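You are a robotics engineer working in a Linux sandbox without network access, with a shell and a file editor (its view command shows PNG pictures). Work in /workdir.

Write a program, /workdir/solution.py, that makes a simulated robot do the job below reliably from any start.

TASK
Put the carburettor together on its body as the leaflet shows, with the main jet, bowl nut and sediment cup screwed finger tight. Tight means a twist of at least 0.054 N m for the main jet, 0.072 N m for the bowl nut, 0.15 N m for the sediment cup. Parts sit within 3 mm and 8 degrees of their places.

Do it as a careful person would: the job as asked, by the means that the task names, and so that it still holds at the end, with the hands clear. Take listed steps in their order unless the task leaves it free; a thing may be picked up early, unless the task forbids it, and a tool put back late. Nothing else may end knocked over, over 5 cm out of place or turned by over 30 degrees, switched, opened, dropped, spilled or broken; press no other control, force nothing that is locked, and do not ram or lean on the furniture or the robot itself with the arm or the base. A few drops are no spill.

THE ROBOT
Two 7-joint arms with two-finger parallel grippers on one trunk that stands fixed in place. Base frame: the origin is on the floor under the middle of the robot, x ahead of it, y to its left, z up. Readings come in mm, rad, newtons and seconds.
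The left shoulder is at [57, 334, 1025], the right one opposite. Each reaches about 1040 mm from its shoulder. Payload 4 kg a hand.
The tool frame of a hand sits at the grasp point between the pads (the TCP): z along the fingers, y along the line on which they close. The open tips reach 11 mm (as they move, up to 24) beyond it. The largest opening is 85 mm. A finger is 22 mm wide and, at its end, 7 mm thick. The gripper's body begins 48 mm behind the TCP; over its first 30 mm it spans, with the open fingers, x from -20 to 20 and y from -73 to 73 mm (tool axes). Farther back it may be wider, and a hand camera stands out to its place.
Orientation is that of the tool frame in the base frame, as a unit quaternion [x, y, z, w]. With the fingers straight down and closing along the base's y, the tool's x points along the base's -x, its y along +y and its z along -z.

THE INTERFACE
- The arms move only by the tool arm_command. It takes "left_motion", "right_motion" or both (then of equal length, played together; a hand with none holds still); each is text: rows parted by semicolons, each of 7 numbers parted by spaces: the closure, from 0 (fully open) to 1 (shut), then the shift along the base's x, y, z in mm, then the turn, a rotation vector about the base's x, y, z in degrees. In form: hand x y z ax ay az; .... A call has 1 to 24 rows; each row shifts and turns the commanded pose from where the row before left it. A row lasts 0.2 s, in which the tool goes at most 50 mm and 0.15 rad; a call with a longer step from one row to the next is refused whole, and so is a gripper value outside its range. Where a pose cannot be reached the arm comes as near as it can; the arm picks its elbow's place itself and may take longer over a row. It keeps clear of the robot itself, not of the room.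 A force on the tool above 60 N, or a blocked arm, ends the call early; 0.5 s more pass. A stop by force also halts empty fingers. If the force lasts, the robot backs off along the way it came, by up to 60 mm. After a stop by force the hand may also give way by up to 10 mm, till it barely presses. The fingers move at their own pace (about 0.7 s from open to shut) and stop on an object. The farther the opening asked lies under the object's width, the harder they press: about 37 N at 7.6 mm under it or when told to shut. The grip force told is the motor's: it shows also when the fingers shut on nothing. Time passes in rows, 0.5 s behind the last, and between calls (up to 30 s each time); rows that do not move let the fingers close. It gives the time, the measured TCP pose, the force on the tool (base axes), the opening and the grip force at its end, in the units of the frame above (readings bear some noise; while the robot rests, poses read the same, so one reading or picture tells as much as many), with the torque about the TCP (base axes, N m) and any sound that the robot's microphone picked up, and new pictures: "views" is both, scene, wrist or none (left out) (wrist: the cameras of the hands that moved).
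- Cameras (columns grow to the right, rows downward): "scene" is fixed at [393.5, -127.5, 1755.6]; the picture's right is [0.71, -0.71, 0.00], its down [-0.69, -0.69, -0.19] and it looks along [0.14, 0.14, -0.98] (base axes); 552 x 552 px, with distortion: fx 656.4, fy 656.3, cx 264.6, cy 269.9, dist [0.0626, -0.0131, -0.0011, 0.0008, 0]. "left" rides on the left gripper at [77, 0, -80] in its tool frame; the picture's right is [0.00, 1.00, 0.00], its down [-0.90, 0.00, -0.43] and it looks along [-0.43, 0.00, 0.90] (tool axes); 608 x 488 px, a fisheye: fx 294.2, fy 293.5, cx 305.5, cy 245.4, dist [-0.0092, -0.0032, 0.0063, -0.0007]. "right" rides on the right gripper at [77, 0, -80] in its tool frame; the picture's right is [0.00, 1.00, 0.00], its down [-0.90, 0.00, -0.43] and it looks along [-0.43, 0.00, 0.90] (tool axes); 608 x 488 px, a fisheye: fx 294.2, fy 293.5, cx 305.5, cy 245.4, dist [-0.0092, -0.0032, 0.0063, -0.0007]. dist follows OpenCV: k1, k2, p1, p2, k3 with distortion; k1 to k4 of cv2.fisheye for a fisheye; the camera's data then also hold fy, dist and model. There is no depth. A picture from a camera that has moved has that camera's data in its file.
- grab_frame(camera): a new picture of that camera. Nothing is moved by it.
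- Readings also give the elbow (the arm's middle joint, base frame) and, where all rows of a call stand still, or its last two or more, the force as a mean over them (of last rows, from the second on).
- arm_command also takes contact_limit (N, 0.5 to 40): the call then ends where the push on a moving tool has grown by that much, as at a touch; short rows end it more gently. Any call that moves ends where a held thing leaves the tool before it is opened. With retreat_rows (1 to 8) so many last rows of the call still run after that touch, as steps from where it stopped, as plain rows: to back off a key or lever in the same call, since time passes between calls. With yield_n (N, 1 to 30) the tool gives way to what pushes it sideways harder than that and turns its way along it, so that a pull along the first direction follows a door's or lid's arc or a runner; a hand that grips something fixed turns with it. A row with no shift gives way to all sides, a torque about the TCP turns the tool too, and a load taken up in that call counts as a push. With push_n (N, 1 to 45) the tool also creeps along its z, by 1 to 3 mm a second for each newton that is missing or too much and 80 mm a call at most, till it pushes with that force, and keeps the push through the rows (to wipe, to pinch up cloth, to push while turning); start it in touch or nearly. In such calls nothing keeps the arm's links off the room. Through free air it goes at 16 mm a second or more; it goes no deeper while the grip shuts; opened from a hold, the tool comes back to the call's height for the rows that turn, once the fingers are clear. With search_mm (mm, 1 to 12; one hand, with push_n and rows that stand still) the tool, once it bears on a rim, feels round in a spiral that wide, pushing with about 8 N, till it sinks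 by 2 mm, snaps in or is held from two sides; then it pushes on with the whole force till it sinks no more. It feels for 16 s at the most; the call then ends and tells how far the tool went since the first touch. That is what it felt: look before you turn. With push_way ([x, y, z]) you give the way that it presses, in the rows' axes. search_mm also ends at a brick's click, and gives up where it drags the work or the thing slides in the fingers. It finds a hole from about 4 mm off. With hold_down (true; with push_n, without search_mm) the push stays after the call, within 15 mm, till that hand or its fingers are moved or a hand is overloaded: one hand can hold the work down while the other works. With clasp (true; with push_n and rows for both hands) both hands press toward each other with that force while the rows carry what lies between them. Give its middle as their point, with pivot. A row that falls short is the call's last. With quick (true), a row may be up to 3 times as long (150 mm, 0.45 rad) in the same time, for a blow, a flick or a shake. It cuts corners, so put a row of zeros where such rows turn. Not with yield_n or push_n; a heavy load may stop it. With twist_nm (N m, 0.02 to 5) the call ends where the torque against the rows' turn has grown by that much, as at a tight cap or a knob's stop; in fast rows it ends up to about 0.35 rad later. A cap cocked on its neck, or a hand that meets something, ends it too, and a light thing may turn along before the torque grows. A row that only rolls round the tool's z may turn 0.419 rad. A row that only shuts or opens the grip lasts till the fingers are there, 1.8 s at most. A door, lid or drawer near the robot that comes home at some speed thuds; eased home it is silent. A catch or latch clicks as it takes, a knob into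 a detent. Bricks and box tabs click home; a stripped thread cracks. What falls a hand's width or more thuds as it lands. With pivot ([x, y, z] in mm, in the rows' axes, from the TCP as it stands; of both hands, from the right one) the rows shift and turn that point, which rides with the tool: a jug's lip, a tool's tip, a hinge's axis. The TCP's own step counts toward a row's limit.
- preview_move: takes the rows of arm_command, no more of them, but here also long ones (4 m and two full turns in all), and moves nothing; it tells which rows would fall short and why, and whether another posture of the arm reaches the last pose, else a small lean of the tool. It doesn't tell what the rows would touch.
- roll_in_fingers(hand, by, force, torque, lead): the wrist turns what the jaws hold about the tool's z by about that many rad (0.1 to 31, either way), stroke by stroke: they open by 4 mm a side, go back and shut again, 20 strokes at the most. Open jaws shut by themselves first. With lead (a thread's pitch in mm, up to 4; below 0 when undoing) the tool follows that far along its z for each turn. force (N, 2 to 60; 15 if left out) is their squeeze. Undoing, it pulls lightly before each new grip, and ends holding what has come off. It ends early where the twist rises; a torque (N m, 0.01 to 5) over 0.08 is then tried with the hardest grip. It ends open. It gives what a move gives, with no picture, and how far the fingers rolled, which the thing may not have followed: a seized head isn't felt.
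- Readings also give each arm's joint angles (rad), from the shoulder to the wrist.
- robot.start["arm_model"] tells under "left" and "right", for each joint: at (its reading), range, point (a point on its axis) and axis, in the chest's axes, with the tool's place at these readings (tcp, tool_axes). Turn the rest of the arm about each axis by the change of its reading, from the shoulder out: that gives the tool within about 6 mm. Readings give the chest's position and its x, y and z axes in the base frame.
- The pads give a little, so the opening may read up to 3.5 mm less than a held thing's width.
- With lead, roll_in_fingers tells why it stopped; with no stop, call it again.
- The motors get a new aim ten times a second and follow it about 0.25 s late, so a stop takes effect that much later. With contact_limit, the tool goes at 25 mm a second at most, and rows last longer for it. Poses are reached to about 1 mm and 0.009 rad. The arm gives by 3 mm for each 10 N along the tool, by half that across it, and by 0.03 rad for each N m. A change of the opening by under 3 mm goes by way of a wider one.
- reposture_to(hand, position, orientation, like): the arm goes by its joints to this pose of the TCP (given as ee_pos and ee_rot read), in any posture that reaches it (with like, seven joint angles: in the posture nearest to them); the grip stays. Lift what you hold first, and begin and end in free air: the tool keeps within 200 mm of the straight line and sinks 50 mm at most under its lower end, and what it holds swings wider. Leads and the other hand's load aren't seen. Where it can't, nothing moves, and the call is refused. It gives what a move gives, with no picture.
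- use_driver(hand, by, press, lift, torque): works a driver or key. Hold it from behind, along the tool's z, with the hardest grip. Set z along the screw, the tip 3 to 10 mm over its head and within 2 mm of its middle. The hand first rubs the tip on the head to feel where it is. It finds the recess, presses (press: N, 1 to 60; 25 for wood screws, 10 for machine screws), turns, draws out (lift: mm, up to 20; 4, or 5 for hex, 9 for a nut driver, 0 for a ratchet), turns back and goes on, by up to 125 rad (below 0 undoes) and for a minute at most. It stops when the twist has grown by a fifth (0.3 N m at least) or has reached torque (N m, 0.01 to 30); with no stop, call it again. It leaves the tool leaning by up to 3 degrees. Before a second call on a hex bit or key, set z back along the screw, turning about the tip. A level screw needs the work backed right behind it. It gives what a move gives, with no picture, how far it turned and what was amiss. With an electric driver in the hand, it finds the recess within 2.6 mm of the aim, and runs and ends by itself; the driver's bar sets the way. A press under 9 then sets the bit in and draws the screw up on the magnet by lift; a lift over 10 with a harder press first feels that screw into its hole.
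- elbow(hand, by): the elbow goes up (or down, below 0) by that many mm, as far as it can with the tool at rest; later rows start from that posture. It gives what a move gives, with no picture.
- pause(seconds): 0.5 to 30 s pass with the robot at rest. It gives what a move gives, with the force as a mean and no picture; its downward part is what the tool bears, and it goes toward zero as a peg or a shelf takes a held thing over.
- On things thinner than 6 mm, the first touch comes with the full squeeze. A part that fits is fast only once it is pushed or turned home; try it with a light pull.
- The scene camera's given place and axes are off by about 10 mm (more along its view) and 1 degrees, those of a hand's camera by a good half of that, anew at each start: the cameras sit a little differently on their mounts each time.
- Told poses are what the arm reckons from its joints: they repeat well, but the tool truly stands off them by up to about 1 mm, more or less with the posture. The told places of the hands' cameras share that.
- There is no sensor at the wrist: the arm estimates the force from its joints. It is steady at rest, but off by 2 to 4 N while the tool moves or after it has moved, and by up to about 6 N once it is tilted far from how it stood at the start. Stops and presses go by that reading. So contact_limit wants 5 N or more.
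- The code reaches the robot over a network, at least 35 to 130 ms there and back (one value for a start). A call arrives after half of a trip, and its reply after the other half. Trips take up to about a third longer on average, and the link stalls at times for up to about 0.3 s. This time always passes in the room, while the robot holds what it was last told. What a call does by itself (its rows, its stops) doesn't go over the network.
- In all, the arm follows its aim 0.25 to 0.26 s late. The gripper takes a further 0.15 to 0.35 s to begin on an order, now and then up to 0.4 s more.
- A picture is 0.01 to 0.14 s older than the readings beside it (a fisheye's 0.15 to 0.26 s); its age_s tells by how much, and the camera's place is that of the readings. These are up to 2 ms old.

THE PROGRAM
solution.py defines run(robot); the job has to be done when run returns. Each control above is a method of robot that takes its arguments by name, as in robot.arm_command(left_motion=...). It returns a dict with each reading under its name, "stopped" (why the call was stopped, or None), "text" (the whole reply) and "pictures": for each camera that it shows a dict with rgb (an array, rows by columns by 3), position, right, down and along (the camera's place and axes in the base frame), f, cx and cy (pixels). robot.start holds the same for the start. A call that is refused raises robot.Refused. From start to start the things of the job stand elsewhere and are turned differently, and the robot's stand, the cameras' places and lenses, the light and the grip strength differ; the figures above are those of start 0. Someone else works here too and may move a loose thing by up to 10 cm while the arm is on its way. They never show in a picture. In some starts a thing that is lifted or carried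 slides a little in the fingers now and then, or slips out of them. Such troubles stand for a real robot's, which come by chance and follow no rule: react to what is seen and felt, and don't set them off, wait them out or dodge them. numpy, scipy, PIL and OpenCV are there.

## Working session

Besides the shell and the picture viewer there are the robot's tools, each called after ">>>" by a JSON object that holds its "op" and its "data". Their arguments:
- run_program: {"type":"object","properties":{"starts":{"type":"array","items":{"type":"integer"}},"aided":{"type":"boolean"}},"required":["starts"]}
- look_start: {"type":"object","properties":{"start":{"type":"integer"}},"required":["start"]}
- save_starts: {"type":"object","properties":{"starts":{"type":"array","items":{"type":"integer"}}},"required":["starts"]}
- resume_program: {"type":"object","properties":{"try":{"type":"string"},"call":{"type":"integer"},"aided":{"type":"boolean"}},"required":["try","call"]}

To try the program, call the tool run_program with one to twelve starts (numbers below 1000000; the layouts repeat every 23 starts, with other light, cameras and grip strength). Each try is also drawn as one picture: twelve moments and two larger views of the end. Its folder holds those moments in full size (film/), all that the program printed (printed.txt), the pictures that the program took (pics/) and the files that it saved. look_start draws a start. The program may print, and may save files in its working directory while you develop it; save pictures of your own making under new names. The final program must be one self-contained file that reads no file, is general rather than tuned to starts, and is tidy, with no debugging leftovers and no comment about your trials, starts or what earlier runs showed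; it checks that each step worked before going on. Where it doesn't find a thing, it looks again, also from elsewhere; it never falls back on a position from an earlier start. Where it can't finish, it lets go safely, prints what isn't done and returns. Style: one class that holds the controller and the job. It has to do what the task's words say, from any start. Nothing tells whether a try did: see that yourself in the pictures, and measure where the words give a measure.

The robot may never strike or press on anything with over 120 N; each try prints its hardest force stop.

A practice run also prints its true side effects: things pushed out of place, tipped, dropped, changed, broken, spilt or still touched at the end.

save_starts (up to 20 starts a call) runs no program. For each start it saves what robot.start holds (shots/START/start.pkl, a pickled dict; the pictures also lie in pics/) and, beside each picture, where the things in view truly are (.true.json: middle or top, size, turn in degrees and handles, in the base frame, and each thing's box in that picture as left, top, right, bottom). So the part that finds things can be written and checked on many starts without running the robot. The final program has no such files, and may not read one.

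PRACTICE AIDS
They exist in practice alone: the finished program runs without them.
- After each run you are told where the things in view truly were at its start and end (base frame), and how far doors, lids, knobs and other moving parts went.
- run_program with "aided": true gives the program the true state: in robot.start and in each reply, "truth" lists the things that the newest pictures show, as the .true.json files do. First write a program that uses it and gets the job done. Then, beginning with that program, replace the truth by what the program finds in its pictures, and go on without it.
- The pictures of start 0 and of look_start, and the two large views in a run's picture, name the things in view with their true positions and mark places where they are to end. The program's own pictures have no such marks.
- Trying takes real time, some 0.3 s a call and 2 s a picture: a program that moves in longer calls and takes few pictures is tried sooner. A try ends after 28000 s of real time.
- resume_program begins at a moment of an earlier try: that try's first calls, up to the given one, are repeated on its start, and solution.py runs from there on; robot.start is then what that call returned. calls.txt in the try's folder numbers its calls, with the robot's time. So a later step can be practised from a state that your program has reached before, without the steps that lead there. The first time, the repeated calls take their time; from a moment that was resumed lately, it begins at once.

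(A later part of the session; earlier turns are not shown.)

```bash
cd /workdir; cat src/e_*.py src/f_*.py
```

```text
    # ---- the arm ----

    def note(self, reply):
        self.state.update(reply)
        self.tcp = np.array(self.state['right_ee_pos'])
        self.axes = Rotation.from_quat(self.state['right_ee_rot']).as_matrix()
        self.gap = self.state['right_finger_gap']
        return self.state['stopped']

    def send(self, steps, **options):
        """Plays rows of shifts and turns; returns why they were stopped, or None."""
        rows = [' '.join(f'{value:.4f}' for value in (self.closure, *step)) for step in steps]
        for first in range(0, len(rows), 24):
            motion = ';'.join(rows[first:first + 24])
            if self.note(self.robot.arm_command(right_motion=motion, **options)):
                break
        if self.held is not None and (self.gap < PARTS[self.held].width - 3.5 or 'left' in (self.state['stopped'] or '')):
            name = self.held
            self.let_go()
            self.things[name].origin[2] = self.table + 10
            raise Mishap('it slipped out of the fingers')
        return self.state['stopped']

    def let_go(self):
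        """Notes the held part as loose, where it is now."""
        self.things[self.held] = carried(self.grip, self.tcp, self.axes)
        self.held = self.grip = None

    def open_to(self, gap):
        self.closure = float(np.clip(1 - gap / 85, 0, 1))
        self.send([np.zeros(6)])

    def move(self, tcp, axes=None, pace=20, **options):
        """A straight move, at most pace mm a row."""
        step = np.r_[tcp - self.tcp, np.zeros(3) if axes is None else turn_between(self.axes, axes)]
        count = int(max(np.linalg.norm(step[:3]) / pace, np.linalg.norm(step[3:]) / 8)) + 1
        return self.send([step / count] * count, **options)

    def spin(self, degrees, pace=3, **options):
        """Turns the hand about its fingers' axis, at most pace degrees a row."""
        count = int(abs(degrees) / pace) + 1
        return self.send([np.r_[0, 0, 0, degrees / count * self.axes[:, 2]]] * count, **options)

    def feel_to(self, tcp, axes=None):
        """A slow move that ends at a touch; returns how far short it ended."""
        self.move(tcp, axes, pace=2, contact_limit=6)
        return np.linalg.norm(tcp - self.tcp)

    def steer(self, tcp, axes, point, within):
        """Takes a pose so that this point in the tool's axes is within so many mm, closer than shifts alone can."""
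        for _ in range(14):
            lever = self.axes @ point
            shift = tcp - self.tcp
            miss = (shift + axes @ point - lever) * [1, 1, 0]
            if np.linalg.norm(miss) < within and abs(shift[2]) < .7:
                return
            if np.linalg.norm(shift[:2]) > .8 or abs(shift[2]) > .7:
                step = np.r_[.7 * shift, 0, 0, 0]
            elif np.linalg.norm(turn_between(self.axes, axes)[:2]) > 1.5:
                step = np.r_[miss, turn_between(self.axes, axes) / 2]
            else:
                step = np.r_[0, 0, 0, np.degrees(.8 * np.cross(lever, miss)[:2] / (lever @ lever)), 0]
            self.send([step])

    def polar(self, tcp, axes):
        """A pose as the wrist's radius and azimuth about the shoulder, height, roll and lean."""
        wrist = tcp - self.hand_length * axes[:, 2] - self.shoulder
        heading, lean = heading_and_lean(axes)
        return np.array([np.hypot(*wrist[:2]), bearing(wrist), tcp[2], wrap(heading - bearing(wrist)), lean])

    def cartesian(self, radius, azimuth, height, roll, lean):
        """The inverse of polar, with the radius kept to what the arm can do."""
        axes = hand_axes(azimuth + roll, lean)
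        rise = height - self.hand_length * axes[2, 2] - self.shoulder[2]
        radius = np.clip(radius, LEAST_RADIUS, np.sqrt((self.links.sum() - 4) ** 2 - rise ** 2))
        wrist = self.shoulder + turn(azimuth * Z) @ [radius, 0, rise]
        return wrist + self.hand_length * axes[:, 2], axes

    def posture(self, tcp, axes):
        """The joint angles for a pose, with the elbow at its highest."""
        wrist = tcp - self.hand_length * axes[:, 2] - self.shoulder
        upper, fore, span = *self.links, np.linalg.norm(wrist)
        bend = np.arccos(np.clip((span ** 2 - upper ** 2 - fore ** 2) / (2 * upper * fore), -1, 1))
        pitch = np.arccos(wrist[2] / span) - np.arctan2(fore * np.sin(bend), upper + fore * np.cos(bend))
        azimuth = np.arctan2(wrist[1], wrist[0])
        forearm = Rotation.from_euler('ZY', [azimuth, pitch + bend]).as_matrix()
        swing, flex, roll = Rotation.from_matrix(forearm.T @ axes * [-1, -1, 1]).as_euler('ZYZ')
        return np.array([azimuth, pitch, 0, bend, -swing, flex, -roll])

    def reachable(self, tcp, axes, most_roll=MOST_ROLL):
        """Whether the arm can take the pose with its wrist neither straight nor at a stop."""
        place = self.polar(tcp, axes)
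        span = np.linalg.norm(tcp - self.hand_length * axes[:, 2] - self.shoulder)
        swing, flex, roll = np.degrees(self.posture(tcp, axes)[4:])
        return (place[0] > LEAST_RADIUS - .1 and span < self.links.sum() - 3.9 and 11 < flex < 113
                and abs(swing) < 110 and max(abs(roll), abs(place[3])) <= most_roll)

    def least_lean(self, point):
        """The least lean with which the fingertips reach a point in the body's axes."""
        body = self.things['body']
        attitudes = [hand_axes(bearing(body.axes[:, 1]), lean) for lean in range(15)]
        return np.argmax([self.reachable(in_world(body, point) - fingertip(0) * axes[:, 2], axes) for axes in attitudes])

    def others(self, name=None):
        return [thing for key, thing in self.things.items() if key not in (name, self.held)]

    def obstacles(self, name=None):
        """Points on the surfaces of all known things but this one and the held one."""
        return np.vstack([np.zeros((1, 3))] + [in_world(thing, thing.shape.points) for thing in self.others(name)])

    def room(self, tcp, axes, gap, points, grip=None):
        """The least distance from the hand, and a thing in its grip, to the points."""
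        local = (points - tcp) @ axes
        low, high = hand_boxes(gap)
        mirrored = np.c_[local[:, 0], abs(local[:, 1]), local[:, 2]]
        boxes = [(mirrored, *box) for box in zip(low, high, MARGINS)]
        if grip is not None:
            load = in_world(grip, grip.shape.points)
            boxes.append((local, load.min(0), load.max(0), 0))
        squares = [(np.maximum(np.maximum(low - cloud, cloud - high), 0) ** 2).sum(1) for cloud, low, high, _ in boxes]
        return min(np.sqrt(square.min()) - box[3] for square, box in zip(squares, boxes))

    def over_table(self, tcp, axes, gap):
        """The least height of the hand over the table."""
        low, high = hand_boxes(gap)
        low[:, 1] = -high[:, 1]
        return tcp[2] - self.table + (np.minimum(low * axes[2], high * axes[2]).sum(1) - MARGINS).min()

    def travel(self, tcp, axes):
        """Goes to a pose in free air, round or over whatever is in the way."""
        start, end = self.polar(self.tcp, self.axes), self.polar(tcp, axes)
        wrist = np.degrees(self.state['right_joint angles'][6])
        start[3] = wrist + wrap(start[3] - wrist)
        points = self.obstacles()[::5]
        span = np.linalg.norm(tcp - self.tcp) / 20 + abs(end - start)[3:].max() / 8
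        routes = []
        for inward, upward, upright in DETOURS:
            shares = np.linspace(0, 1, int(span + (inward + upward) / 10) + 4)
            bulge = np.minimum(1, 5 * np.minimum(shares, 1 - shares))
            ahead = np.clip(1.2 * shares - .1, 0, 1) if upward else shares
            places = start + np.outer(ahead, end - start) + np.outer(bulge, [-inward, 0, upward, 0, 0])
            places[:, 4] -= upright * bulge * places[:, 4].clip(0)
            route = [self.cartesian(*place) for place in places]
            rooms = np.array([self.room(*pose, self.gap, points, self.grip) for pose in route])
            wanted = np.minimum(22, np.minimum(rooms[0] + 100 * shares, rooms[-1] + 100 * (1 - shares)))
            awkward = sum(not self.reachable(*pose, 180) for pose in route[1:-1])
            routes.append(((rooms - wanted).min() - 2 * min(awkward, 5), route))
            if routes[-1][0] > -2:
                break
        poses = [(self.tcp, self.axes)] + max(routes, key=lambda option: option[0])[1][1:]
        steps = np.array([np.r_[b[0] - a[0], turn_between(a[1], b[1])] for a, b in zip(poses, poses[1:])])
        if self.send(paced(steps, 45 if self.held is None else 30)):
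            raise Mishap('the hand was stopped on its way')
        self.raise_elbow()

    def raise_elbow(self):
        highest = self.shoulder[2] + self.links[0] * np.cos(self.posture(self.tcp, self.axes)[1])
        droop = highest - self.state['right_elbow'][2]
        if droop > 30:
            self.note(self.robot.elbow(hand='right', by=droop - 5))

    def viewpoint(self, target, roll=0, lean=-10, back=75, aside=0, name=None):
        """The free pose nearest to the wished one whose fingers point at the target, with nothing between."""
        options = []
        for extra in 0, 25, 50, 100, 200:
            for turned in range(-150, 151, 15):
                for leaned in range(-30, 61, 10):
                    axes = hand_axes(bearing(target - self.shoulder) + turned, leaned)
                    wished = target - axes @ [0, aside, back + extra]
                    cost = abs(turned - roll) / 3 + abs(leaned - lean) + extra
                    options.append((cost, wished, axes))
        points, others = self.obstacles()[::5], self.others(name)
        best = np.inf, None
        for cost, wished, axes in sorted(options, key=lambda option: option[0]):
            if cost >= best[0]:
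                break
            pose = self.cartesian(*self.polar(wished, axes))
            cost += 1.5 * np.linalg.norm(pose[0] - wished)
            if cost < best[0] and self.over_table(*pose, self.gap) > 25 and self.reachable(*pose):
                if name is not None:
                    cost += 60 * hidden(pose[0] + pose[1] @ CAMERA, target + grid(3, 3, 3, step=3), others).mean()
                if cost < best[0] and self.room(*pose, self.gap, points) > 12:
                    best = cost, pose
        if best[1] is None:
            raise Mishap('the hand cannot look there')
        return best[1]

    def park_left_hand(self):
        start = np.array(self.state['left_ee_pos'])
        shoulder = self.shoulder * [1, -1, 1]
        swing = wrap(bearing(PARKED) - bearing(start - shoulder))
        step = np.r_[shoulder + PARKED - start, 0, 0, swing] / 20
        row = ' '.join(f'{value:.3f}' for value in (0, *step))
        self.note(self.robot.arm_command(left_motion=';'.join([row] * 20)))

    # ---- finding things ----

    def picture(self):
        self.note(self.robot.pause(seconds=.5))
        picture = self.robot.grab_frame(camera='right')['pictures']['right']
        view = new_view(picture, self.tcp, self.axes, self.gap)
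        if self.mount is None:
            self.mount = np.r_[(picture['position'] - self.tcp) @ view.told, 0, 0, 0]
        return mounted(view, self.mount)

    def look(self, target, *wish, **options):
        self.travel(*self.viewpoint(target, *wish, **options))
        return self.picture()

    def look_over(self, station, roll=0):
        return self.look(in_world(self.things['body'], [*station, 0]), roll, 10, 150)

    def spot_body(self, views):
        """The merit of the body's best fit to the views, and that fit."""
        attitudes = [turn(way * Z) for way in range(0, 360, 15)]
        return best_of([(0, None)] + [
            search([placed(BODY, point - axes @ [17, 0, 6], axes) for axes in attitudes], views, [], 50, 5)
            for point in spots(PLATE, views, self.table + 6, [], 4)])

    def spot_leaflet(self, views):
        """The merit of the best fit of the leaflet, which stands behind the body, and that fit."""
        body = self.things['body']
        starts = [placed(LEAFLET, in_world(body, [x, 95, 0]), body.axes) for x in range(-180, 181, 60)]
        return search([search(starts, views, [body], 60, 4)[1]], views, [body], 15)

    def find_body(self):
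        """Finds the body and the leaflet from high above: first anywhere, then from in front of them."""
        height = self.table + 320
        self.move(np.r_[self.tcp[:2], max(self.tcp[2], height)])
        for azimuth, lean in (5, 20), (-35, 20), (45, 20), (20, 35), (-20, 35), (0, 0):
            self.travel(*self.cartesian(330, azimuth, height, 0, lean))
            worth, body = self.spot_body([self.picture()])
            if worth > LIKELY:
                away = (body.origin - self.shoulder)[:2]
                self.travel(*self.cartesian(np.linalg.norm(away) - 250, bearing(away), height, 0, 25))
                views = [self.picture()]
                worth, body = self.spot_body(views)
            if worth > LIKELY:
                self.things['body'] = body
                self.things['leaflet'] = self.spot_leaflet(views)[1]
                return
        raise Mishap('the body is not to be seen')

    def survey(self):
        """Learns where the camera sits on the hand, how high the body stands and where all things are."""
        middle = in_world(self.things['body'], [17, 0, 55])
        views = [self.look(middle, roll, lean, 85, aside) for roll, lean, aside in (
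            (0, 10, 0), (-75, 30, 45), (-150, -10, -20), (0, -20, -55), (75, 30, -45), (150, -10, 20))]
        body, mount = calibrate(self.things['body'], views, self.mount)
        if merit(body, [mounted(view, mount) for view in views])[0] < LIKELY:
            raise Mishap('the body does not look as it should')
        self.things['body'], self.mount = body, mount
        rise = self.touch([0, -5, 80])
        body.origin[2] += rise * (abs(rise) < 4)
        self.table = body.origin[2]
        self.open_to(85)
        views += [self.look_over(station) for station in STATIONS]
        body, self.mount = calibrate(self.things['body'], views, self.mount, rise=0)
        views = [mounted(view, self.mount) for view in views]
        self.things = {'body': body}
        self.things['leaflet'] = self.spot_leaflet(views)[1]
        for name in SHAPES:
            self.guess(name, views)

    def touch(self, point):
        """Feels with the shut fingers how far a surface is over a point in the body's axes."""
        body = self.things['body']
        axes = hand_axes(bearing(body.axes[:, 1]), self.least_lean(np.add(point, [0, 9, 20])))
        tcp = in_world(body, point) - axes @ [-9, 0, fingertip(0)]
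        self.open_to(0)
        self.travel(tcp + 20 * Z, axes)
        self.move(tcp + 8 * Z, axes)
        self.feel_to(tcp - 5 * Z, axes)
        self.note(self.robot.pause(seconds=.5))
        rise = self.tcp[2] - tcp[2]
        self.move(tcp + 25 * Z)
        return rise

    def levels(self, name, point, reach):
        """The heights of the table and of what else could bear a part near the point."""
        heights = [self.table]
        for other in self.others(name) if name in PARTS else ():
            faces = other.shape.faces
            faces = faces[(faces[:, 3:6] @ other.axes[2] > .95) & (faces[:, 6] != ANY)]
            tops = in_world(other, faces[:, :3])
            near = np.linalg.norm(tops[:, :2] - point[:2], axis=1) < reach
            for height in np.unique(tops[near, 2].round(1)):
                if faces[near & (abs(tops[:, 2] - height) < .5), 7].sum() > 50:
                    heights.append(height)
        return heights

    def fit(self, name, point, views, span):
        """The merit of the best fit of a thing near the point, in any way it can rest, and that fit."""
        shape, others = SHAPES[name], self.others(name)
        views = sorted(views, key=lambda view: np.linalg.norm(view.eye - point)
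                       + 500 * (not in_sight(view, point[None] + 10 * Z, others)[0]))[:3]
        fits = []
        holder = self.things.get(HOLDERS[name][0]) if name in HOLDERS else None
        if holder is not None and np.linalg.norm(in_thing(holder, point) - HOLDERS[name][1]) < span:
            home = in_world(holder, HOLDERS[name][1])
            fits.append(search([placed(shape, home, holder.axes @ turn(way * Z)) for way in (0, 90)], views, others, 4))
            if fits[0][0] > max(LIKELY, PARTS[name].sign):
                return fits[0]
        views = [cleared(view, others) for view in views]
        levels = self.levels(name, point, min(shape.radius, 20) + span / 2)
        spacing = 10 if np.linalg.norm(views[0].eye - point) < 200 else 20
        props = self.obstacles(name)
        props = props[np.linalg.norm(props - point, axis=1) < shape.radius + span]
        for fall in 0, *FALLS.get(name, ()):
            leaning = 0 < fall < 60
            if fall % 180 and (best_of(fits)[0] > SURE or leaning and not len(props)):
                continue
            starts = [resting(shape, point, level, turn(way * Z) @ turn(fall * Y)) for level in levels
                      for way in range(0, 360 if fall % 180 else PERIODS.get(name, 1), spacing)]
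            worth, thing = search(starts, views, others, span, 5)
            afloat = leaning and KDTree(props).query(in_world(thing, shape.points))[0].min() > 2.5
            unlikely = fall == 180 and name not in self.handled
            fits.append((worth - afloat - 2 * sunk(thing, others) - 4 * DOUBT * unlikely, thing))
        if name not in PARTS:
            starts = [shifted(fits[0][1], np.r_[0, 0, 0, (half + way) * Z]) for half in (0, 180) for way in range(-12, 13, 4)]
            fits.append(search(starts, views, others, 15, 5))
        return best_of(fits)

    def guesses(self, name, views, wrong=(), on_body=False):
        """Where the views may show a thing, the likeliest first, but for places known to be wrong."""
        shape, others = SHAPES[name], self.others(name)
        plain = [cleared(view, others) for view in views]
        points = []
        home = name in HOLDERS and HOLDERS[name][0] in self.things
        if home:
            points.append(in_world(self.things[HOLDERS[name][0]], HOLDERS[name][1]))
        for height, (left, right, front, back), count in SEARCH_LEVELS[0 if on_body else -1:]:
            found = np.reshape(spots(shape, plain, self.table + height, others, 20), (-1, 3))
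            points += [point for point, (x, y, _) in zip(found, in_thing(self.things['body'], found))
                       if left < x < right and front < y < back
                       and all(np.linalg.norm(point - other) > 12 for other in wrong)][:count]
        fits = []
        for point in points:
            fits.append(self.fit(name, point, views, max(12, .4 * shape.radius)))
            if fits[-1][0] > (LIKELY if home else SURE + .2 * (name not in PARTS)):
                return [fits[-1][1]]
        return [thing for worth, thing in sorted(fits, key=lambda fit: -fit[0])
                if worth > POSSIBLE and all(np.linalg.norm(thing.origin - other) > 6 for other in wrong)]

    def guess(self, name, views):
        """Notes a thing at the likeliest place that the views show, if there is any."""
        for thing in self.guesses(name, views)[:1]:
            self.things[name] = thing

    def look_closely(self, name, guess):
        """Looks at a guess from two sides and notes the part if it is there; returns the views."""
        roll = self.polar(self.tcp, self.axes)[3]
        views = [self.look(guess.origin, side * np.copysign(40, roll), -5, 70, name=name) for side in (1, -1)]
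        if name in HOLDERS:
            self.refit(HOLDERS[name][0], views)
        fits, others = [self.fit(name, guess.origin, views, 10)], self.others(name)
        for start in guess, fits[0][1]:
            askew = refine(start, views, others, [2, 2, 2, 6, 6, 6])
            fits.append((merit(askew, views, others)[0] - 4 * DOUBT - 2 * sunk(askew, others), askew))
        worth, thing = best_of(fits)
        if worth > PARTS[name].sign:
            self.things[name] = thing
        return views

    def refit(self, name, views):
        """Brings a holder up to date, or looks for it anew if the views do not show it where it was."""
        thing = self.things.pop(name, None)
        worth, thing = (0, None) if thing is None else search([thing], views, self.others(), 4)
        if worth > SURE:
            self.things[name] = thing
        else:
            self.guess(name, views)
            if name not in self.things and thing is not None:
                self.things[name] = thing

    def locate(self, name):
        """Finds a part where it was last seen, else near there, else anywhere on the table."""
        self.open_to(max(self.gap, 60))
        wrong = [place for place in self.failures if (np.linalg.norm(self.failures - place, axis=1) < 8).sum() > 1]
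        guesses = [self.things.pop(name)] if name in self.things else []
        stations, views = MORE_STATIONS + STATIONS, []
        for last in guesses:
            near = in_thing(self.things['body'], last.origin)[:2]
            stations = [near] + sorted(stations, key=lambda station: np.linalg.norm(station - near))
        for station, roll in *[(station, roll) for roll in (0, 120) for station in stations], (None, 0):
            for guess in guesses:
                if all(np.linalg.norm(guess.origin - place) > 6 for place in wrong):
                    views += self.look_closely(name, guess)
                    if name in self.things:
                        return
                    wrong.append(guess.origin)
            if station is not None:
                views = views[-2:] + [self.look_over(station, roll)]
                if name in HOLDERS and HOLDERS[name][0] not in self.things:
                    self.guess(HOLDERS[name][0], views)
                guesses = self.guesses(name, views, wrong, on_body=True)[:2]
        raise Lost('it is not to be found')
```

```bash
cd /workdir; cat src/g_*.py
```

```text
    # ---- taking and carrying parts ----

    def seat_pose(self, name, grip, height, body=None):
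        """The pose of the hand that holds a part upright over its seat, with its middle at this height."""
        body, spec = body or self.things['body'], PARTS[name]
        heading, lean = heading_and_lean(grip.axes.T)
        axes = turn((bearing(body.axes[:, 1]) - (180 if spec.keyed else heading)) * Z)
        if name in HOLDERS:
            # A thin part may tilt a little if the arm needs that to reach.
            axes = turn(np.clip(self.seat_lean(name) - lean, 0, 6) * body.axes[:, 0]) @ axes
        return holding(grip, in_world(body, [*spec.seat[:2], height]), axes)

    def seat_lean(self, name):
        spec = PARTS[name]
        return self.least_lean([spec.seat[0], spec.seat[1] - spec.ahead, spec.entry + spec.tips + 12])

    def fits_seat(self, name, grip, most_lean):
        """Whether a part in this grip can go straight to its seat."""
        heading, lean = heading_and_lean(grip.axes.T)
        return (abs(lean) < most_lean + .5 and (not PARTS[name].keyed or abs(wrap(heading - 180)) < 25)
                and self.reachable(*self.seat_pose(name, grip, PARTS[name].entry + 10)))

    def landing(self, grip, width):
        """The fewest quarter turns off upright in which a gripped part can be set down, and the hand's axes for it."""
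        for quarters in 0, 1, -1, 2:
            axes = turn(90 * quarters * grip.axes[1]) @ grip.axes.T
            foot = resting(grip.shape, np.zeros(2), self.table, axes @ grip.axes)
            if self.over_table(*holding(grip, foot.origin, foot.axes), width) > -.5 - .08 * width:
                return abs(quarters), axes
        return 3, self.axes

    def grasps(self, name, thing):
        """Ways to take a part, the handiest first: a cost, the hand's heading and lean, and the hold."""
        spec = PARTS[name]
        level = not 15 < tilt(thing) < 165
        headings = bearing(thing.axes[:, 0 if level else 2]) + np.array(spec.ways if level else (0, 180))
        azimuth = bearing(thing.origin - self.shoulder)
        lowest = min(0, thing.shape.points[:, 2].min() + .8)
        holds = [(0, spec.tips, spec.ahead, True), (3, max(spec.tips, lowest), spec.ahead, True)]
        holds += [(8 + abs(ahead) + abs(raised), spec.tips + raised, ahead, False)
                  for raised in (-6, -3, 0, 3, 6) for ahead in (0, -4, 4, -8, 8) if name not in HOLDERS]
        return sorted((cost + (tilt(thing) < 15) * abs(lean) + abs(wrap(heading - azimuth)) / 40, heading, lean, side, *hold)
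                      for heading in headings for lean in LEANS for cost, *hold in holds
                      for side in {spec.aside, -spec.aside})

    def choose_grasp(self, name, thing):
        """The cost of the best grip to take a part in, that grip, and whether it suits the seat."""
        spec = PARTS[name]
        most_lean = self.seat_lean(name) + spec.leeway
        bottom, top = np.percentile(thing.shape.points[:, 2], [0, 100])
        points = self.obstacles(name)
        points = points[np.linalg.norm(points - thing.origin, axis=1) < 350]
        points = np.vstack([points[::5], points[np.linalg.norm(points - thing.origin, axis=1) < 45], np.zeros(3)])
        best = np.inf, None, None
        for cost, heading, lean, side, tips, ahead, usual in self.grasps(name, thing):
            if cost >= best[0]:
                break
            axes = hand_axes(heading, lean)
            tcp = in_world(thing, tips * Z) - axes @ [ahead, side, fingertip(spec.width)]
            lacking = .7 - self.over_table(tcp, axes, spec.width)
            if abs(lean) > 15 and lacking > 0:
                tcp += lacking / axes[2, 0] * axes[:, 0]
                cost += 100 * (name in HOLDERS)
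            grip = grip_on(thing, tcp, axes)
            spine = in_world(grip, np.arange(bottom, top, .25)[:, None] * Z)
            overlap = ((abs(spine[:, 0]) < 11) & (spine[:, 2] < fingertip(spec.width) + .01)).sum() / 4
            if self.over_table(tcp, axes, spec.width) < .35 or overlap < min(3.5, (top - bottom) / 3):
                continue
            direct = name == 'hinge pin' or usual and self.fits_seat(name, grip, most_lean)
            if not direct:
                quarters = self.landing(grip, spec.width)[0]
                cost += 40 + 2 * max(0, 6 - overlap) + 70 * quarters + abs(lean) * (quarters >= round(tilt(thing) / 90) > 0)
            poses = [(tcp - back * axes[:, 2], axes) for back in (0, 12, 25)] + [(tcp + 25 * Z, axes)]
            if cost < best[0] and all(self.reachable(*pose) for pose in poses):
                room = min(self.room(*pose, gap, points) for pose, gap in
                           [(poses[0], spec.width), (poses[3], spec.width)] + [(pose, spec.width + PLAY) for pose in poses[:3]])
                cost += 5 * max(0, 4 - room)
                if room > .4 and cost < best[0]:
                    best = cost, grip, direct
        return best

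    def pick(self, name, grip):
        thing, spec, others = self.things[name], PARTS[name], self.others(name)
        tcp, axes = holding(grip, thing.origin, thing.axes)
        depths = in_world(grip, grip.shape.points)[:, 2] - fingertip(spec.width)
        back = 8 - depths.min()
        self.travel(tcp - (back + 12) * axes[:, 2], axes)
        self.open_to(spec.width + PLAY)
        self.move(tcp - back * axes[:, 2], axes)
        views = [self.picture()]
        thing = refine(thing, views, others, [1, 1, 0, 0, 0, 2])
        if merit(thing, views, others)[0] < .6 * spec.sign:
            raise Mishap('it has been moved')
        tcp, axes = holding(grip, thing.origin, thing.axes)
        if self.feel_to(tcp, axes) > 2.5:
            raise Mishap('the fingers met something')
        if np.linalg.norm((tcp - self.tcp)[:2]) > .5:
            self.move(np.r_[tcp[:2], self.tcp[2]])
        if depths.min() > -3 and np.ptp(grip.shape.points[:, 2]) < 4:
            # A flat part is only caught by fingertips that stand on what it lies on.
            self.feel_to(self.tcp - 5 * Z)
        self.open_to(spec.squeeze)
        self.note(self.robot.pause(seconds=.5))
        if not -3.5 < self.gap - spec.width < 3:
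            raise Mishap('the fingers missed it')
        del self.things[name]
        self.held, self.grip, self.glimpses = name, grip_on(thing, self.tcp, self.axes), []
        self.grip.origin[1] = grip.origin[1]
        spine = self.grip.axes[:, 2]
        self.grip.axes = turn(np.degrees(np.cross(spine, unit(spine * [1, 0, 1])))) @ self.grip.axes
        if name == 'hinge pin':
            self.grip.axes = hand_axes(180, self.seat_lean(name)).T
        self.move(self.tcp + 6 * Z, pace=2)
        self.move(self.tcp + 19 * Z, pace=7)

    def see_grip(self):
        """Learns from one more picture how the part sits in the fingers; returns that picture."""
        view = self.picture()
        latest = [from_hand(view, self.others())]
        slack = [1, .2, .1, .3, 1.5, 1]
        if self.glimpses:
            near = refine(self.grip, latest, [], slack)
            worth, sign = merit(near, latest)[0], PARTS[self.held].sign
            slides = [refine(shifted(self.grip, np.r_[0, 0, along, 0, pitch, 0]), latest, [], [1, .2, 2, .3, 5, 1],
                             count=120) for along in range(-6, 13, 3) for pitch in (-15, 0, 15)]
            best, slid = best_of([(merit(slide, latest)[0], slide) for slide in slides])
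            crept = worth > sign and np.linalg.norm(near.origin - self.grip.origin) > 1.1
            if crept or best > max(sign, worth + .1):
                self.grip = slid
                raise Mishap('it has slid in the fingers')
        self.glimpses += latest
        self.grip = refine(self.grip, self.glimpses, [], slack)
        return view

    def set_down(self):
        """Puts the held part on a free place in easy reach, as near to upright as the grip allows."""
        grip, attitude = self.grip, self.landing(self.grip, self.gap)[1]
        heading = heading_and_lean(attitude)[0]
        points, body = self.obstacles()[::5], self.things['body']
        options = []
        for point in in_world(body, grid(380, 100, 0, step=20.) + [17, -70, 0]):
            space = np.linalg.norm((points - point)[:, :2], axis=1).min() - grip.shape.radius
            cost = (max(0, 50 - space) * 3 + np.linalg.norm((point - self.tcp)[:2]) / 10
                    + max(0, -90 - in_thing(body, point)[1]) / 3
                    + max(0, abs(np.linalg.norm((point - self.shoulder)[:2]) - 490) - 130))
            options += [(cost + abs(abs(roll) - 90) / 3, point, roll) for roll in range(-150, 151, 30) if space > 15]
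        for _, point, roll in sorted(options, key=lambda option: option[0]):
            axes = turn((bearing(point - self.shoulder) + roll - heading) * Z) @ attitude
            thing = resting(grip.shape, point, self.table, axes @ grip.axes)
            tcp = holding(grip, thing.origin, thing.axes)[0]
            if all(self.reachable(place, axes) and self.room(place, axes, self.gap + PLAY, points) > 10
                   for place in (tcp, tcp + 25 * Z, tcp - 30 * axes[:, 2])):
                break
        else:
            raise Mishap('there is no place to put it down')
        self.travel(tcp + 25 * Z, axes)
        self.feel_to(tcp - 8 * Z, axes)
        self.release(PLAY)
        self.move(self.tcp - 30 * axes[:, 2], pace=6)

    def release(self, play):
        self.let_go()
        self.open_to(self.gap + play)

    def fetch(self, name):
        """Gets a part into a grip that suits its seat, putting it down in between if need be."""
        for _ in range(TRIES):
            self.locate(name)
            ends = [self.things[name]]
            self.failures.append(ends[0].origin)
            if PARTS[name].reversible and tilt(ends[0]) > 15:
                ends.append(shifted(ends[0], np.r_[0, 0, 0, 180 * X], ends[0].axes))
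            (_, grip, direct), self.things[name] = min(((self.choose_grasp(name, end), end) for end in ends),
                                                       key=lambda option: option[0][0])
            if grip is None:
                raise Mishap('the hand cannot get at it')
            self.handled.add(name)
            self.pick(name, grip)
            self.failures.pop()
            self.see_grip()
            if direct:
                return
            self.set_down()
        raise Mishap('it will not stand')

    # ---- putting parts in ----

    def sway_down(self):
        """Works a lightly held ring over its boss, so that an edge that hangs on the top comes free."""
        start, forward = self.tcp, self.things['body'].axes[:, 1]
        for along, down in (0, 2.5), (-1.5, 2.5), (-1.5, 3.5), (1.5, 3.5), (1.5, 5), (0, 5):
            self.move(start + along * forward - down * Z)

    def insert(self, name):
        """Lowers the held part into its seat as far as the fingers can take it."""
        spec, body = PARTS[name], self.things['body']
        self.travel(*self.seat_pose(name, self.grip, spec.entry + HOVER))
        for attempt, offset in enumerate([0 * X, 0 * X, .7 * X, -.7 * X, .7 * Y, -.7 * Y]):
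            for height in (8, 1.2) if attempt == 0 else (1.2,):
                view = self.see_grip()
                covers = self.others('body') + [carried(self.grip, self.tcp, self.axes)]
                body = refine(body, [view], covers, [1, 1, 0, 0, 0, 0], count=900)
                tcp, axes = self.seat_pose(name, self.grip, spec.entry + height, body)
                if self.feel_to(tcp + offset, axes) > 2.5:
                    raise Mishap('it met something over its seat')
            foot = in_world(self.grip, self.grip.shape.points[:, 2].min() * Z)
            self.steer(tcp + offset, axes, foot * [not spec.aside, not spec.aside, 1], spec.within)
            if name == 'cup seal':
                self.sway_down()
            if spec.floor:
                depth = self.over_table(self.tcp, self.axes, self.gap) - spec.floor
                short = self.feel_to(self.tcp - depth * Z) if depth > .7 else 0
            else:
                self.feel_to(self.tcp - (spec.entry + 3.2 - spec.rest) * Z)
                short = carried(self.grip, self.tcp, self.axes).origin[2] - self.table - spec.rest
            if short < spec.give:
                return
            self.move(np.r_[self.tcp[:2], tcp[2] + 1], pace=4)
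        raise Mishap('it does not go in')

    def roll(self, name, turns):
        """Rolls a part along its thread, keeping the fingers on its axis; returns what stopped that, if anything."""
        spec = PARTS[name]
        axis = self.tcp + fingertip(spec.width) * self.axes[:, 2]
        for _ in range(int(abs(turns) / 2) + 1):
            reply = self.robot.roll_in_fingers(hand='right', by=np.copysign(4 * np.pi, turns), force=15,
                                               torque=1.7 * spec.twist, lead=np.copysign(spec.pitch, turns))
            self.note(reply)
            self.closure = float(np.clip(1 - self.gap / 85, 0, 1))
            reason = reply['text'].split('fingers rolled')[-1].partition('stopped:')[2]
            if reason:
                return reason
            self.move(np.r_[(axis - fingertip(spec.width) * self.axes[:, 2])[:2], self.tcp[2]])
        return ''

    def tighten(self, name):
        """Turns a part on with the hardest grip until the fingers slip; returns whether it stood against them."""
        spec = PARTS[name]
        for stroke in range(TRIES):
            self.spin(np.degrees(self.state['right_joint angles'][6]) - 40, pace=20)
            self.open_to(0)
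            self.note(self.robot.pause(seconds=.5))
            gaps = [self.gap]
            stood = self.spin(23, twist_nm=spec.twist + .03)
            # The corners of a hexagon that stays put force the fingers apart.
            while len(gaps) < 5 and self.gap < min(gaps) + .7:
                gaps.append(self.gap)
                self.spin(14)
            slipped = self.gap >= min(gaps) + .7
            self.open_to(spec.width + PLAY)
            if slipped or stood and stroke:
                return True
        return False

    def screw(self, name):
        """Screws the held part down until it is tight, and feels whether it is all the way down."""
        spec = PARTS[name]
        self.let_go()
        tcp, axes = self.tcp, self.axes
        depth = proud = spec.rest - spec.seat[2]
        for _ in range(TRIES):
            stopped = self.roll(name, 1.2 * proud / spec.pitch + 1)
            tight = self.tighten(name) or 'twist' in stopped or 'too hard' in stopped
            self.move(self.tcp + 25 * Z, pace=7)
            proud = self.touch(np.add(spec.seat, [3, -2, SHAPES[name].points[:, 2].max()]))
            self.things[name].origin[2] = self.table + spec.seat[2] + proud
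            if not -2 < proud < depth - 1:
                raise Mishap('its thread did not catch')
            if tight and proud < 1.5:
                return
            self.open_to(spec.width + PLAY)
            self.travel(tcp + 25 * Z, axes)
            self.feel_to(tcp - (depth - proud) * Z, axes)
        raise Mishap('it does not get tight')

    def seated(self, name):
        """Whether pictures show the part in its seat; if it is stuck above that, it is noted so."""
        spec, body, others = PARTS[name], self.things['body'], self.others(name)
        seat = placed(SHAPES[name], in_world(body, spec.seat), body.axes @ turn(-90 * Z))
        views = []
        for roll in -70, 70, 0:
            if name == 'emulsion tube':
                # Only its brass end shows, at the bottom of the post's bore.
                view = self.look(in_world(body, 80 * Z), roll + 70, 30, 70)
                colours = sample(view.colours, project(view, in_world(seat, grid(1, 1, 0, step=.5) + 10 * Z))[None])
                worth, stuck = colour_match(colours, BRASS).mean(), (-1, None)
            else:
                views.append(self.look(seat.origin, roll, 10, 70, name=name))
                fits = [refine(shifted(seat, np.r_[rise * Z, 0, 0, 0]), views, others, slack) for rise, slack in (
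                    (0, [.5, .5, .3, 1, 1, 2]), (5, [1, 1, 2, 5, 5, 5]), (10, [1, 1, 2, 5, 5, 5]))]
                worth = merit(fits[0], views, others)[0]
                stuck = best_of([(merit(fit, views, others)[0], fit) for fit in fits[1:]])
            self.report(name, worth, stuck, seat, views)
            if worth > max(spec.sign, stuck[0] - .1) and (len(views) != 1 or worth > max(spec.sign, stuck[0]) + .1):
                self.things[name] = seat
                return True
        if stuck[0] > max(LIKELY, worth + .1):
            self.things[name] = stuck[1]
        return False

    def assemble(self, name):
        """Puts one part in and makes sure of it."""
        spec, last = PARTS[name], self.things.get(name)
        if last and not spec.pitch and np.linalg.norm((in_thing(self.things['body'], last.origin) - spec.seat)[:2]) < 15:
            if self.seated(name):
                return
        self.fetch(name)
        self.insert(name)
        if spec.pitch:
            self.screw(name)
            self.things[name] = placed(SHAPES[name], in_world(self.things['body'], spec.seat))
            return
        self.release(4 if spec.floor else 8)
        self.move(self.tcp + 35 * Z, pace=7)
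        if not self.seated(name):
            raise Mishap('it is not in its seat')

    def recover(self):
        """After a mishap: puts down what the hand holds, and gets it clear."""
        for _ in range(TRIES):
            try:
                if self.held is None:
                    self.open_to(self.gap + 4)
                    self.move(self.tcp - 30 * self.axes[:, 2], pace=7)
                else:
                    self.move(self.tcp + 25 * Z * (self.tcp[2] < self.table + 150), pace=7)
                    self.set_down()
                return
            except (Mishap, self.robot.Refused) as mishap:
                print(f'While making room: {mishap}')

    def persist(self, what, deed, *arguments):
        """Whether a deed succeeds within a few tries."""
        self.failures = []
        for _ in range(2 * TRIES):
            try:
                deed(*arguments)
                return True
            except (Mishap, self.robot.Refused) as mishap:
                print(f'{what}: {mishap}')
                self.recover()
            except Lost as loss:
                print(f'{what}: {loss}')
                break
        return False

    def prepare(self):
        self.things = {}
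        self.find_body()
        self.survey()

    def run(self):
        self.park_left_hand()
        left = list(PARTS)
        if self.persist('survey', self.prepare):
            while left and self.persist(left[0], self.assemble, left[0]):
                left.pop(0)
        self.move(self.tcp + 80 * Z)
        print('Not put in: ' + ', '.join(left) if left else 'The carburettor is together.')


def run(robot):
    Assembly(robot).run()
```

```bash
cd /workdir; cat dev/harness.py dev/lib.py dev/sum.sh dev/t3.py dev/plan.py dev/t1.py; ls runs | tail -20
```

```text
MAXM=6
import sys, pickle, time, traceback, re
np.set_printoptions(precision=2, suppress=True, linewidth=200)
def snap(t): return (t.origin.copy(), t.axes.copy())
class Proxy:
    def __init__(s, robot, job): s.r=robot; s.job=job; s.start=robot.start; s.Refused=robot.Refused; s.n=0
    def __getattr__(s, name):
        def call(**kw):
            j=s.job
            if j.meta and 'things' not in j.meta[-1]: j.flush()
            r=getattr(s.r,name)(**kw); s.n+=1
            for t in r.get('truth') or []: j.T[t['name']]=t
            if name!='grab_frame':
                rows=kw.get('right_motion','').count(';')+1; tx=r['text']
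                extra=' | '.join(l for l in tx.split('\n') if not l.startswith(('left_','right_','right joints','chest','time_s','stopped: None')) and l.strip())
                R=Rotation.from_quat(r['right_ee_rot']).as_matrix()
                print('   #%d %.0f'%(s.n,r['time_s']),name[:5],rows,'cl' if 'contact_limit' in kw else '',np.array(r['right_ee_pos']),np.round(heading_and_lean(R),1),'F',np.array(r['right_wrist_force']),'Tz',r['right_ft_torque'][2],'g',r['right_finger_gap'],r['right_finger_force'],extra[:170])
            else:
                p=dict(r['pictures']['right']); p.pop('rgb'); j.meta.append(dict(p,n=s.n,P=j.tcp,R=j.axes,gap=j.gap,stack='/'.join(f.name for f in traceback.extract_stack()[-7:-3] if f.name not in('w','<listcomp>')),part=j.part,truth=dict(j.T)))
            return r
        return call
class Dev(Assembly):
    def flush(s):
        s.meta[-1].update(things={k:snap(t) for k,t in s.things.items()},held=s.held,grip=s.grip and snap(s.grip),mount=s.mount); pickle.dump(s.meta,open('meta.pkl','wb'))
    def vs(s,name,t):
        T=s.T.get(name)
        return '%s at %s tilt %.0f'%(name,t.origin,tilt(t))+(' | err %s true tilt %s'%((t.origin-T['centre']).round(1),T['tilt']) if T else '')
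    def report(s,name,worth,stuck,seat,views):
        print('SEAT %s %.2f stuck %.2f'%(name,worth,stuck[0]),stuck[1] and (stuck[1].origin-seat.origin,round(tilt(stuck[1]))),'| true',name in s.T and (in_thing(s.things['body'],np.array(s.T[name]['centre'],float))-PARTS[name].seat,s.T[name]['tilt']))
    def feel_to(s,*a,**k):
        r=Assembly.feel_to(s,*a,**k)
        if s.held and s.state['stopped'] and s.tcp[2]>s.table+70:
            z=carried(s.grip,s.tcp,s.axes).origin[2]-s.table; print('= bears',s.held,'%.1f'%z,'short %.1f'%(z-PARTS[s.held].rest if PARTS[s.held].rest else r))
        return r
    def checkpoint(s,name):
        pickle.dump(dict(n=s.robot.n,name=name,things={k:snap(t) for k,t in s.things.items()},v={k:v for k,v in vars(s).items() if k not in('things','robot','views','meta','grip','held','glimpses','park_left_hand','find_body','survey')}),open('ck_%s.pkl'%name.replace(' ','_'),'wb'))
        print('CHECKPOINT',name,s.robot.n,'cpu %.0f real %.0f'%(time.process_time(),time.time()-s.t0))
    def persist(s,name,*a):
        if s.skip and name!=s.skip: return True
        s.skip=None
        s.part=name; s.checkpoint(name)
        if s.stop==name: raise SystemExit
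        return Assembly.persist(s,name,*a)
    def recover(s):
        s.mishaps=getattr(s,'mishaps',0)+1
        if s.mishaps>MAXM: raise SystemExit
        print('> recover'); Assembly.recover(s)
def trace(name,show):
    f=getattr(Assembly,name,None)
    if not f: return
    def w(s,*a,**k):
        print('>',name,*[x for x in a if isinstance(x,str)]) if show is None else 0
        try: r=f(s,*a,**k)
        except Mishap:
            if name=='see_grip' and s.held: print('= SLID',s.grip.origin,np.round(s.grip.axes[:,2]*57.3,1)[:2],s.vs(s.held,carried(s.grip,s.tcp,s.axes)))
            raise
        if show: print('=',name,show(s,a,r))
        return r
    setattr(Dev,name,w)
for n in 'locate','pick','set_down','insert','screw','seated','look_over': trace(n,None)
trace('fit',lambda s,a,r:'%.2f '%r[0]+s.vs(a[0],r[1]))
trace('touch',lambda s,a,r:'%s %.2f'%(a[0],r))
trace('roll',lambda s,a,r:'%s %s'%(a,r))
trace('tighten',lambda s,a,r:'%s %s'%(a[0],r))
trace('spot_body',lambda s,a,r:'%.2f %s'%(r[0],r[1] and r[1].origin))
trace('spot_leaflet',lambda s,a,r:'%.2f %s true %s'%(r[0],in_world(r[1],[0,96,133]),s.T.get('carburettor leaflet',{}).get('centre')))
trace('survey',lambda s,a,r:'%s %s table %.2f missing %s'%(s.things['body'].origin,s.mount,s.table,[n for n in SHAPES if n not in s.things]))
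trace('choose_grasp',lambda s,a,r:'%s cost %.0f direct %s %s'%(a[0],r[0],r[2],r[1] and (r[1].origin,np.round(heading_and_lean(r[1].axes.T)))))
trace('see_grip',lambda s,a,r:'%s %s merit %.2f '%(s.grip.origin,np.round(s.grip.axes[:,2]*57.3,1)[:2],merit(s.grip,s.glimpses[-1:])[0])+s.vs(s.held,carried(s.grip,s.tcp,s.axes)))
def run(robot):
    out=sys.stdout; sys.stdout=open('log.txt','w',buffering=1)
    s=Dev.__new__(Dev); s.meta=[]; s.T={}; s.part=None; s.skip=None
    try:
        if RESUME and robot.start['time_s']>1:
            c=pickle.load(open(RESUME,'rb')); vars(s).update(c['v']); s.robot=Proxy(robot,s); s.robot.n=c['n']; s.held=s.grip=None; s.views=[]
            sh={**SHAPES,'body':BODY,'leaflet':LEAFLET}; s.things={k:placed(sh[k],*v) for k,v in c['things'].items()}
            s.skip=c['name']; s.park_left_hand=lambda:None
        else: s.__init__(Proxy(robot,s))
        s.stop=STOP; s.t0=time.time(); print('BEGIN',time.strftime('%H:%M:%S')); s.run()
    except SystemExit: pass
    except Exception: traceback.print_exc(file=sys.stdout); print('CRASH',traceback.format_exc()[-300:],file=out)
    if s.meta and 'things' not in s.meta[-1]: s.flush()
    print('END cpu %.0f real %.0f'%(time.process_time(),time.time()-s.t0))
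import pickle,json,sys,time,glob,os
from sheet import sheet,draw
import base
exec(compile(''.join(open(f).read() for f in sorted(glob.glob('/workdir/src/[a-g]_*.py'))),'/tmp/all.py','exec'))
open('/tmp/all.py','w').write(''.join(open(f).read() for f in sorted(glob.glob('/workdir/src/[a-g]_*.py'))))
np.set_printoptions(precision=2,suppress=True,linewidth=170)
YAW45=(0,1,2,3,5,10,12,13,14,17,22)
def rough(k):
    B=json.load(open('/workdir/dev/bodies.json')); B['0']=[692,26]; B['8']=[406,-571]; B['19']=[456,-172]
    Rb=turn((-45 if k in YAW45 else -90)*Z); return placed(BODY,np.r_[B[str(k)][:2],740]-Rb@[17.5,1.3,0],Rb)
def load(run,sel=lambda p:True):
    S=[p for p in pickle.load(open(f'/workdir/runs/{run}/shots.pkl','rb')) if sel(p)]; V=[]
    for p in S:
        v=new_view(p,p['P'],p['R'],p['gap']); v.rgb=p['rgb']; v.tag=p['tag']; v.truth=p.get('truth'); V.append(v)
    return V,np.r_[(S[0]['position']-S[0]['P'])@V[0].told,0,0,0]
def overlay(v,things,centre,half,n=400,others=(),count=400):
    c=project(v,np.array(centre,float)); r=half*294/np.linalg.norm(v.eye-centre); k=n/(2*r)
    im=cv2.warpAffine(v.rgb,np.float32([[k,0,(r-c[0])*k],[0,k,(r-c[1])*k]]),(n,n),flags=cv2.INTER_CUBIC)
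    for t in things:
        e=shown(t,v,others,count)[0]
        if len(e): draw(im,(project(v,in_world(t,e[:,:3]))-c+r)*k,(255,0,255))
    return im
def calib(run):
    f=f'/workdir/runs/{run}/cal.pkl'; k=int(run.split('start')[1])%23
    if not os.path.exists(f):
        V,m=load(run,lambda p:p['tag'] in('body','survey')); b,m=calibrate(rough(k),V[:6],m); b,m=calibrate(b,V,m)
        pickle.dump((b.origin,b.axes,m),open(f,'wb'))
    o,a,m=pickle.load(open(f,'rb')); return placed(BODY,o,a),m
def get(run,sel=lambda p:True):
    b,m=calib(run); return [mounted(v,m) for v in load(run,sel)[0]],b
def tru(v,name=None):
    for t in v.truth or []:
        if t['name']==(name or v.tag): return t
RUNS=[os.path.basename(r) for r in sorted(glob.glob('/workdir/runs/02[789]_*'))]
def truthing(t):
    n=t['name']; c=np.array(t['centre'],float); R=turn(t['yaw']*Z)
    if n=='float': R=turn((t['yaw']-90)*Z)
    if n=='hinge pin': R=R@turn(90*Z)
    if n=='carburettor leaflet': return placed(LEAFLET,np.r_[c[:2],740]-R@[0,96,0],R)
    if 'board' in n or 'rest' in n: c[2]=740
    return placed(SHAPES[n],c,R)
def alltruth(V):
    T={}
    for v in V:
        for t in v.truth or []: T.setdefault(t['name'],t)
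    return T
def starttruth(k):
    T={}
    for c in ['scene','left','right']:
        for t in json.load(open(f'/workdir/shots/{k%23}/pics/000_{c}.true.json'))['things']: T[t['name']]=t
    return T
RUNS=[r for r in RUNS if r<'029']
SH={**SHAPES,'body':BODY,'leaflet':LEAFLET}
def meta(run,sel=lambda p:True,mount=None):
    M=pickle.load(open(f'/workdir/runs/{run}/meta.pkl','rb')); V=[]
    F=sorted(glob.glob(f'/workdir/runs/{run}/pics/*_right.png'),key=lambda f:int(os.path.basename(f).split('_')[0]))[-len(M):]
    for p,f in zip(M,F):
        if not sel(p): continue
        p['rgb']=cv2.imread(f)[:,:,::-1].copy()
        v=mounted(new_view(p,p['P'],p['R'],p['gap']),M[-1]['mount'] if mount is None else mount); v.rgb=p['rgb']; v.p=p; v.n=p['n']
        v.things={k:placed(SH[k],*t) for k,t in p.get('things',{}).items()}; V.append(v)
    return V
def whole(v,things,count=600):
    im=v.rgb.copy()
    for t in things:
        e=shown(t,v,things,count)[0]
        for u in project(v,in_world(t,e[:,:3])).round().astype(int): im[u[1],u[0]]=(255,0,255)
    return im
#!/bin/bash
# short digest of runs
for r in "$@"; do echo "== $r $(head -1 $r/log.txt) $(tail -1 $r/log.txt)"; awk '/= survey/,0' $r/log.txt | awk '
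/^CHECKPOINT/ {sub(/CHECKPOINT /,""); sub(/ cpu.*/,""); printf "\n%s:", $0; next}
/^= survey/ {sub(/.*table/,"table"); printf "%s", $0; next}
/^= fit/ {f=$3; next}
/^= choose_grasp/ {match($0,/cost [a-z0-9]+ direct [A-Za-z]+/); s=substr($0,RSTART+5,RLENGTH-5); sub(/ direct True/,"",s); sub(/ direct False/,"R",s); printf " [%s c%s]", f, s; next}
/^= see_grip/ {match($0,/merit -?[0-9.]+/); printf " g%s", substr($0,RSTART+6,RLENGTH-6); next}
/^= bears/ {printf " short%s", $NF; next}
/^SEAT/ {match($0,/-?[0-9.]+ stuck -?[0-9.]+/); s=substr($0,RSTART,RLENGTH); sub(/ stuck /,"/",s); printf " S%s", s; next}
/^= roll/ {printf " roll:%s", ($0~/twist/)?"twist":($0~/too hard/)?"hard"$(NF-2):$0; next}
/^= tighten/ {printf " T:%s", $NF; next}
/^= touch/ {printf " h%s", $NF; next}
/^> look_over/ {printf " o"; next}
/^   #.*(heard|stopped in row.*(60|blocked|left the))/ {match($0,/(heard|stopped).*/); printf " <%s %s>", $1, substr($0,RSTART,60); next}
/^(   #|>|END|= )/ {next}
{printf " !!%s!!", $0}'; echo; done
# survey detection on stored runs
from lib import *
from plan import Fake
for run in sys.argv[1:]:
    k=int(run.split('start')[1])%23; s=Assembly(Fake(k))
    if run<'029': V,body=get(run,lambda p:p['tag'] in('body','survey')); T=alltruth(V)
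    else: V=meta(run,lambda p:'survey' in p['stack']); body=V[-1].things['body']; T=V[-1].p['truth']
    s.things={'body':body}; s.table=body.origin[2]; t0=time.time()
    w,s.things['leaflet']=s.spot_leaflet(V); o=['%s leaflet %.2f %.0f'%(run,w,np.linalg.norm(in_world(s.things['leaflet'],[0,96,133])-T['carburettor leaflet']['centre']))]
    for n in SHAPES:
        s.guess(n,V)
        if n not in T: o.append(n+' unseen')
        elif n not in s.things: o.append(n+' MISSING')
        else:
            e=np.linalg.norm((s.things[n].origin-T[n]['centre'])[:2]); tl=tilt(s.things[n])
            if e>3 or abs(tl-T[n]['tilt'])>16: o.append('%s off %.0f tilt %.0f/%.0f'%(n,e,tl,T[n]['tilt']))
    print('; '.join(o),'%.0fs'%(time.time()-t0),flush=True)
from lib import *
class Fake:
    def __init__(s,k): s.start=pickle.load(open(f'/workdir/shots/{k}/start.pkl','rb'))
ODD={(0,'fuel strainer'):(90,90),(17,'fuel strainer'):(90,90),(9,'float needle'):(90,87),(21,'float needle'):(90,90),(9,'emulsion tube'):(39,52),(11,'emulsion tube'):(90,90),(15,'main jet'):(107,260),(16,'bowl nut'):(90,78)}
def setup(k):
    s=Assembly(Fake(k)); T=starttruth(k); s.things={'body':rough(k)}
    for n,t in T.items():
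        if n=='carburettor leaflet': s.things['leaflet']=truthing(t)
        elif n in SHAPES:
            s.things[n]=truthing(t)
            if (k,n) in ODD: f,a=ODD[k,n]; s.things[n].axes=turn((t['yaw']+a)*Z)@turn(f*Y)
            if n in FALLS and (k,n) not in ODD or (k,n) in ODD and ODD[k,n][0]==90: s.things[n]=resting(SHAPES[n],t['centre'],t['foot_top_z'][0] if (k,n) not in ODD else 740,s.things[n].axes)
    for n,(h,p) in HOLDERS.items():
        if h in s.things: s.things[n]=placed(SHAPES[n],in_world(s.things[h],p),s.things[h].axes@turn(90*Z*(n=='hinge pin')))
    return s
if __name__=='__main__':
  for k in range(int(sys.argv[1]),23,2):
    s=setup(k); o=[]; t0=time.time()
    for n in PARTS:
        if n not in s.things: o.append('?'); continue
        try:
            t=s.things[n]; ends=[t]+[shifted(t,np.r_[0,0,0,180*X],t.axes)]*int(PARTS[n].reversible and tilt(t)>15); (c,g,d),t=min(((s.choose_grasp(n,e),e) for e in ends),key=lambda o:o[0][0])
            if g is None: raise Mishap
            P,R=holding(g,t.origin,t.axes); pl=s.polar(P,R)
            o.append('%s%.0f/%.0f'%('' if d else 'RLUX'[s.landing(g,PARTS[n].width)[0]],pl[4],pl[3]))
        except Mishap: o.append('FAIL')
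        s.things.pop(n)
    print('%2d'%k,' '.join('%9s'%x for x in o),'%.0fs'%(time.time()-t0))
from lib import *
V=meta('032_start15',lambda p:168<p['n']<215 or 30<p['n']<52)
print([(v.n,v.p['stack'].split('/')[-2:]) for v in V])
J=[v for v in V if v.n>168]
ims=[overlay(v,[t for k,t in J[2].things.items() if k in('main jet','jet board','body')],np.array([462,-18,746]),45,440,count=200) for v in J[:6]]
sheet(ims,3,'/workdir/v/a.png')
sheet([v.rgb for v in V if v.n<52][-6:],3,'/workdir/v/b.png')
for v in meta('032_start16',lambda p:300<p['n']<390): 
    t=v.p['truth'].get('bowl seal'); print(v.n,t['centre'],t['tilt'],end=' | ')
025_start18
026_start18
027_start1
027_start8
028_start0
028_start11
028_start15
028_start16
028_start20
028_start9
029_start13
029_start18
030_start13
030_start4
031_start2
031_start7
032_start0
032_start15
032_start16
032_start9
```

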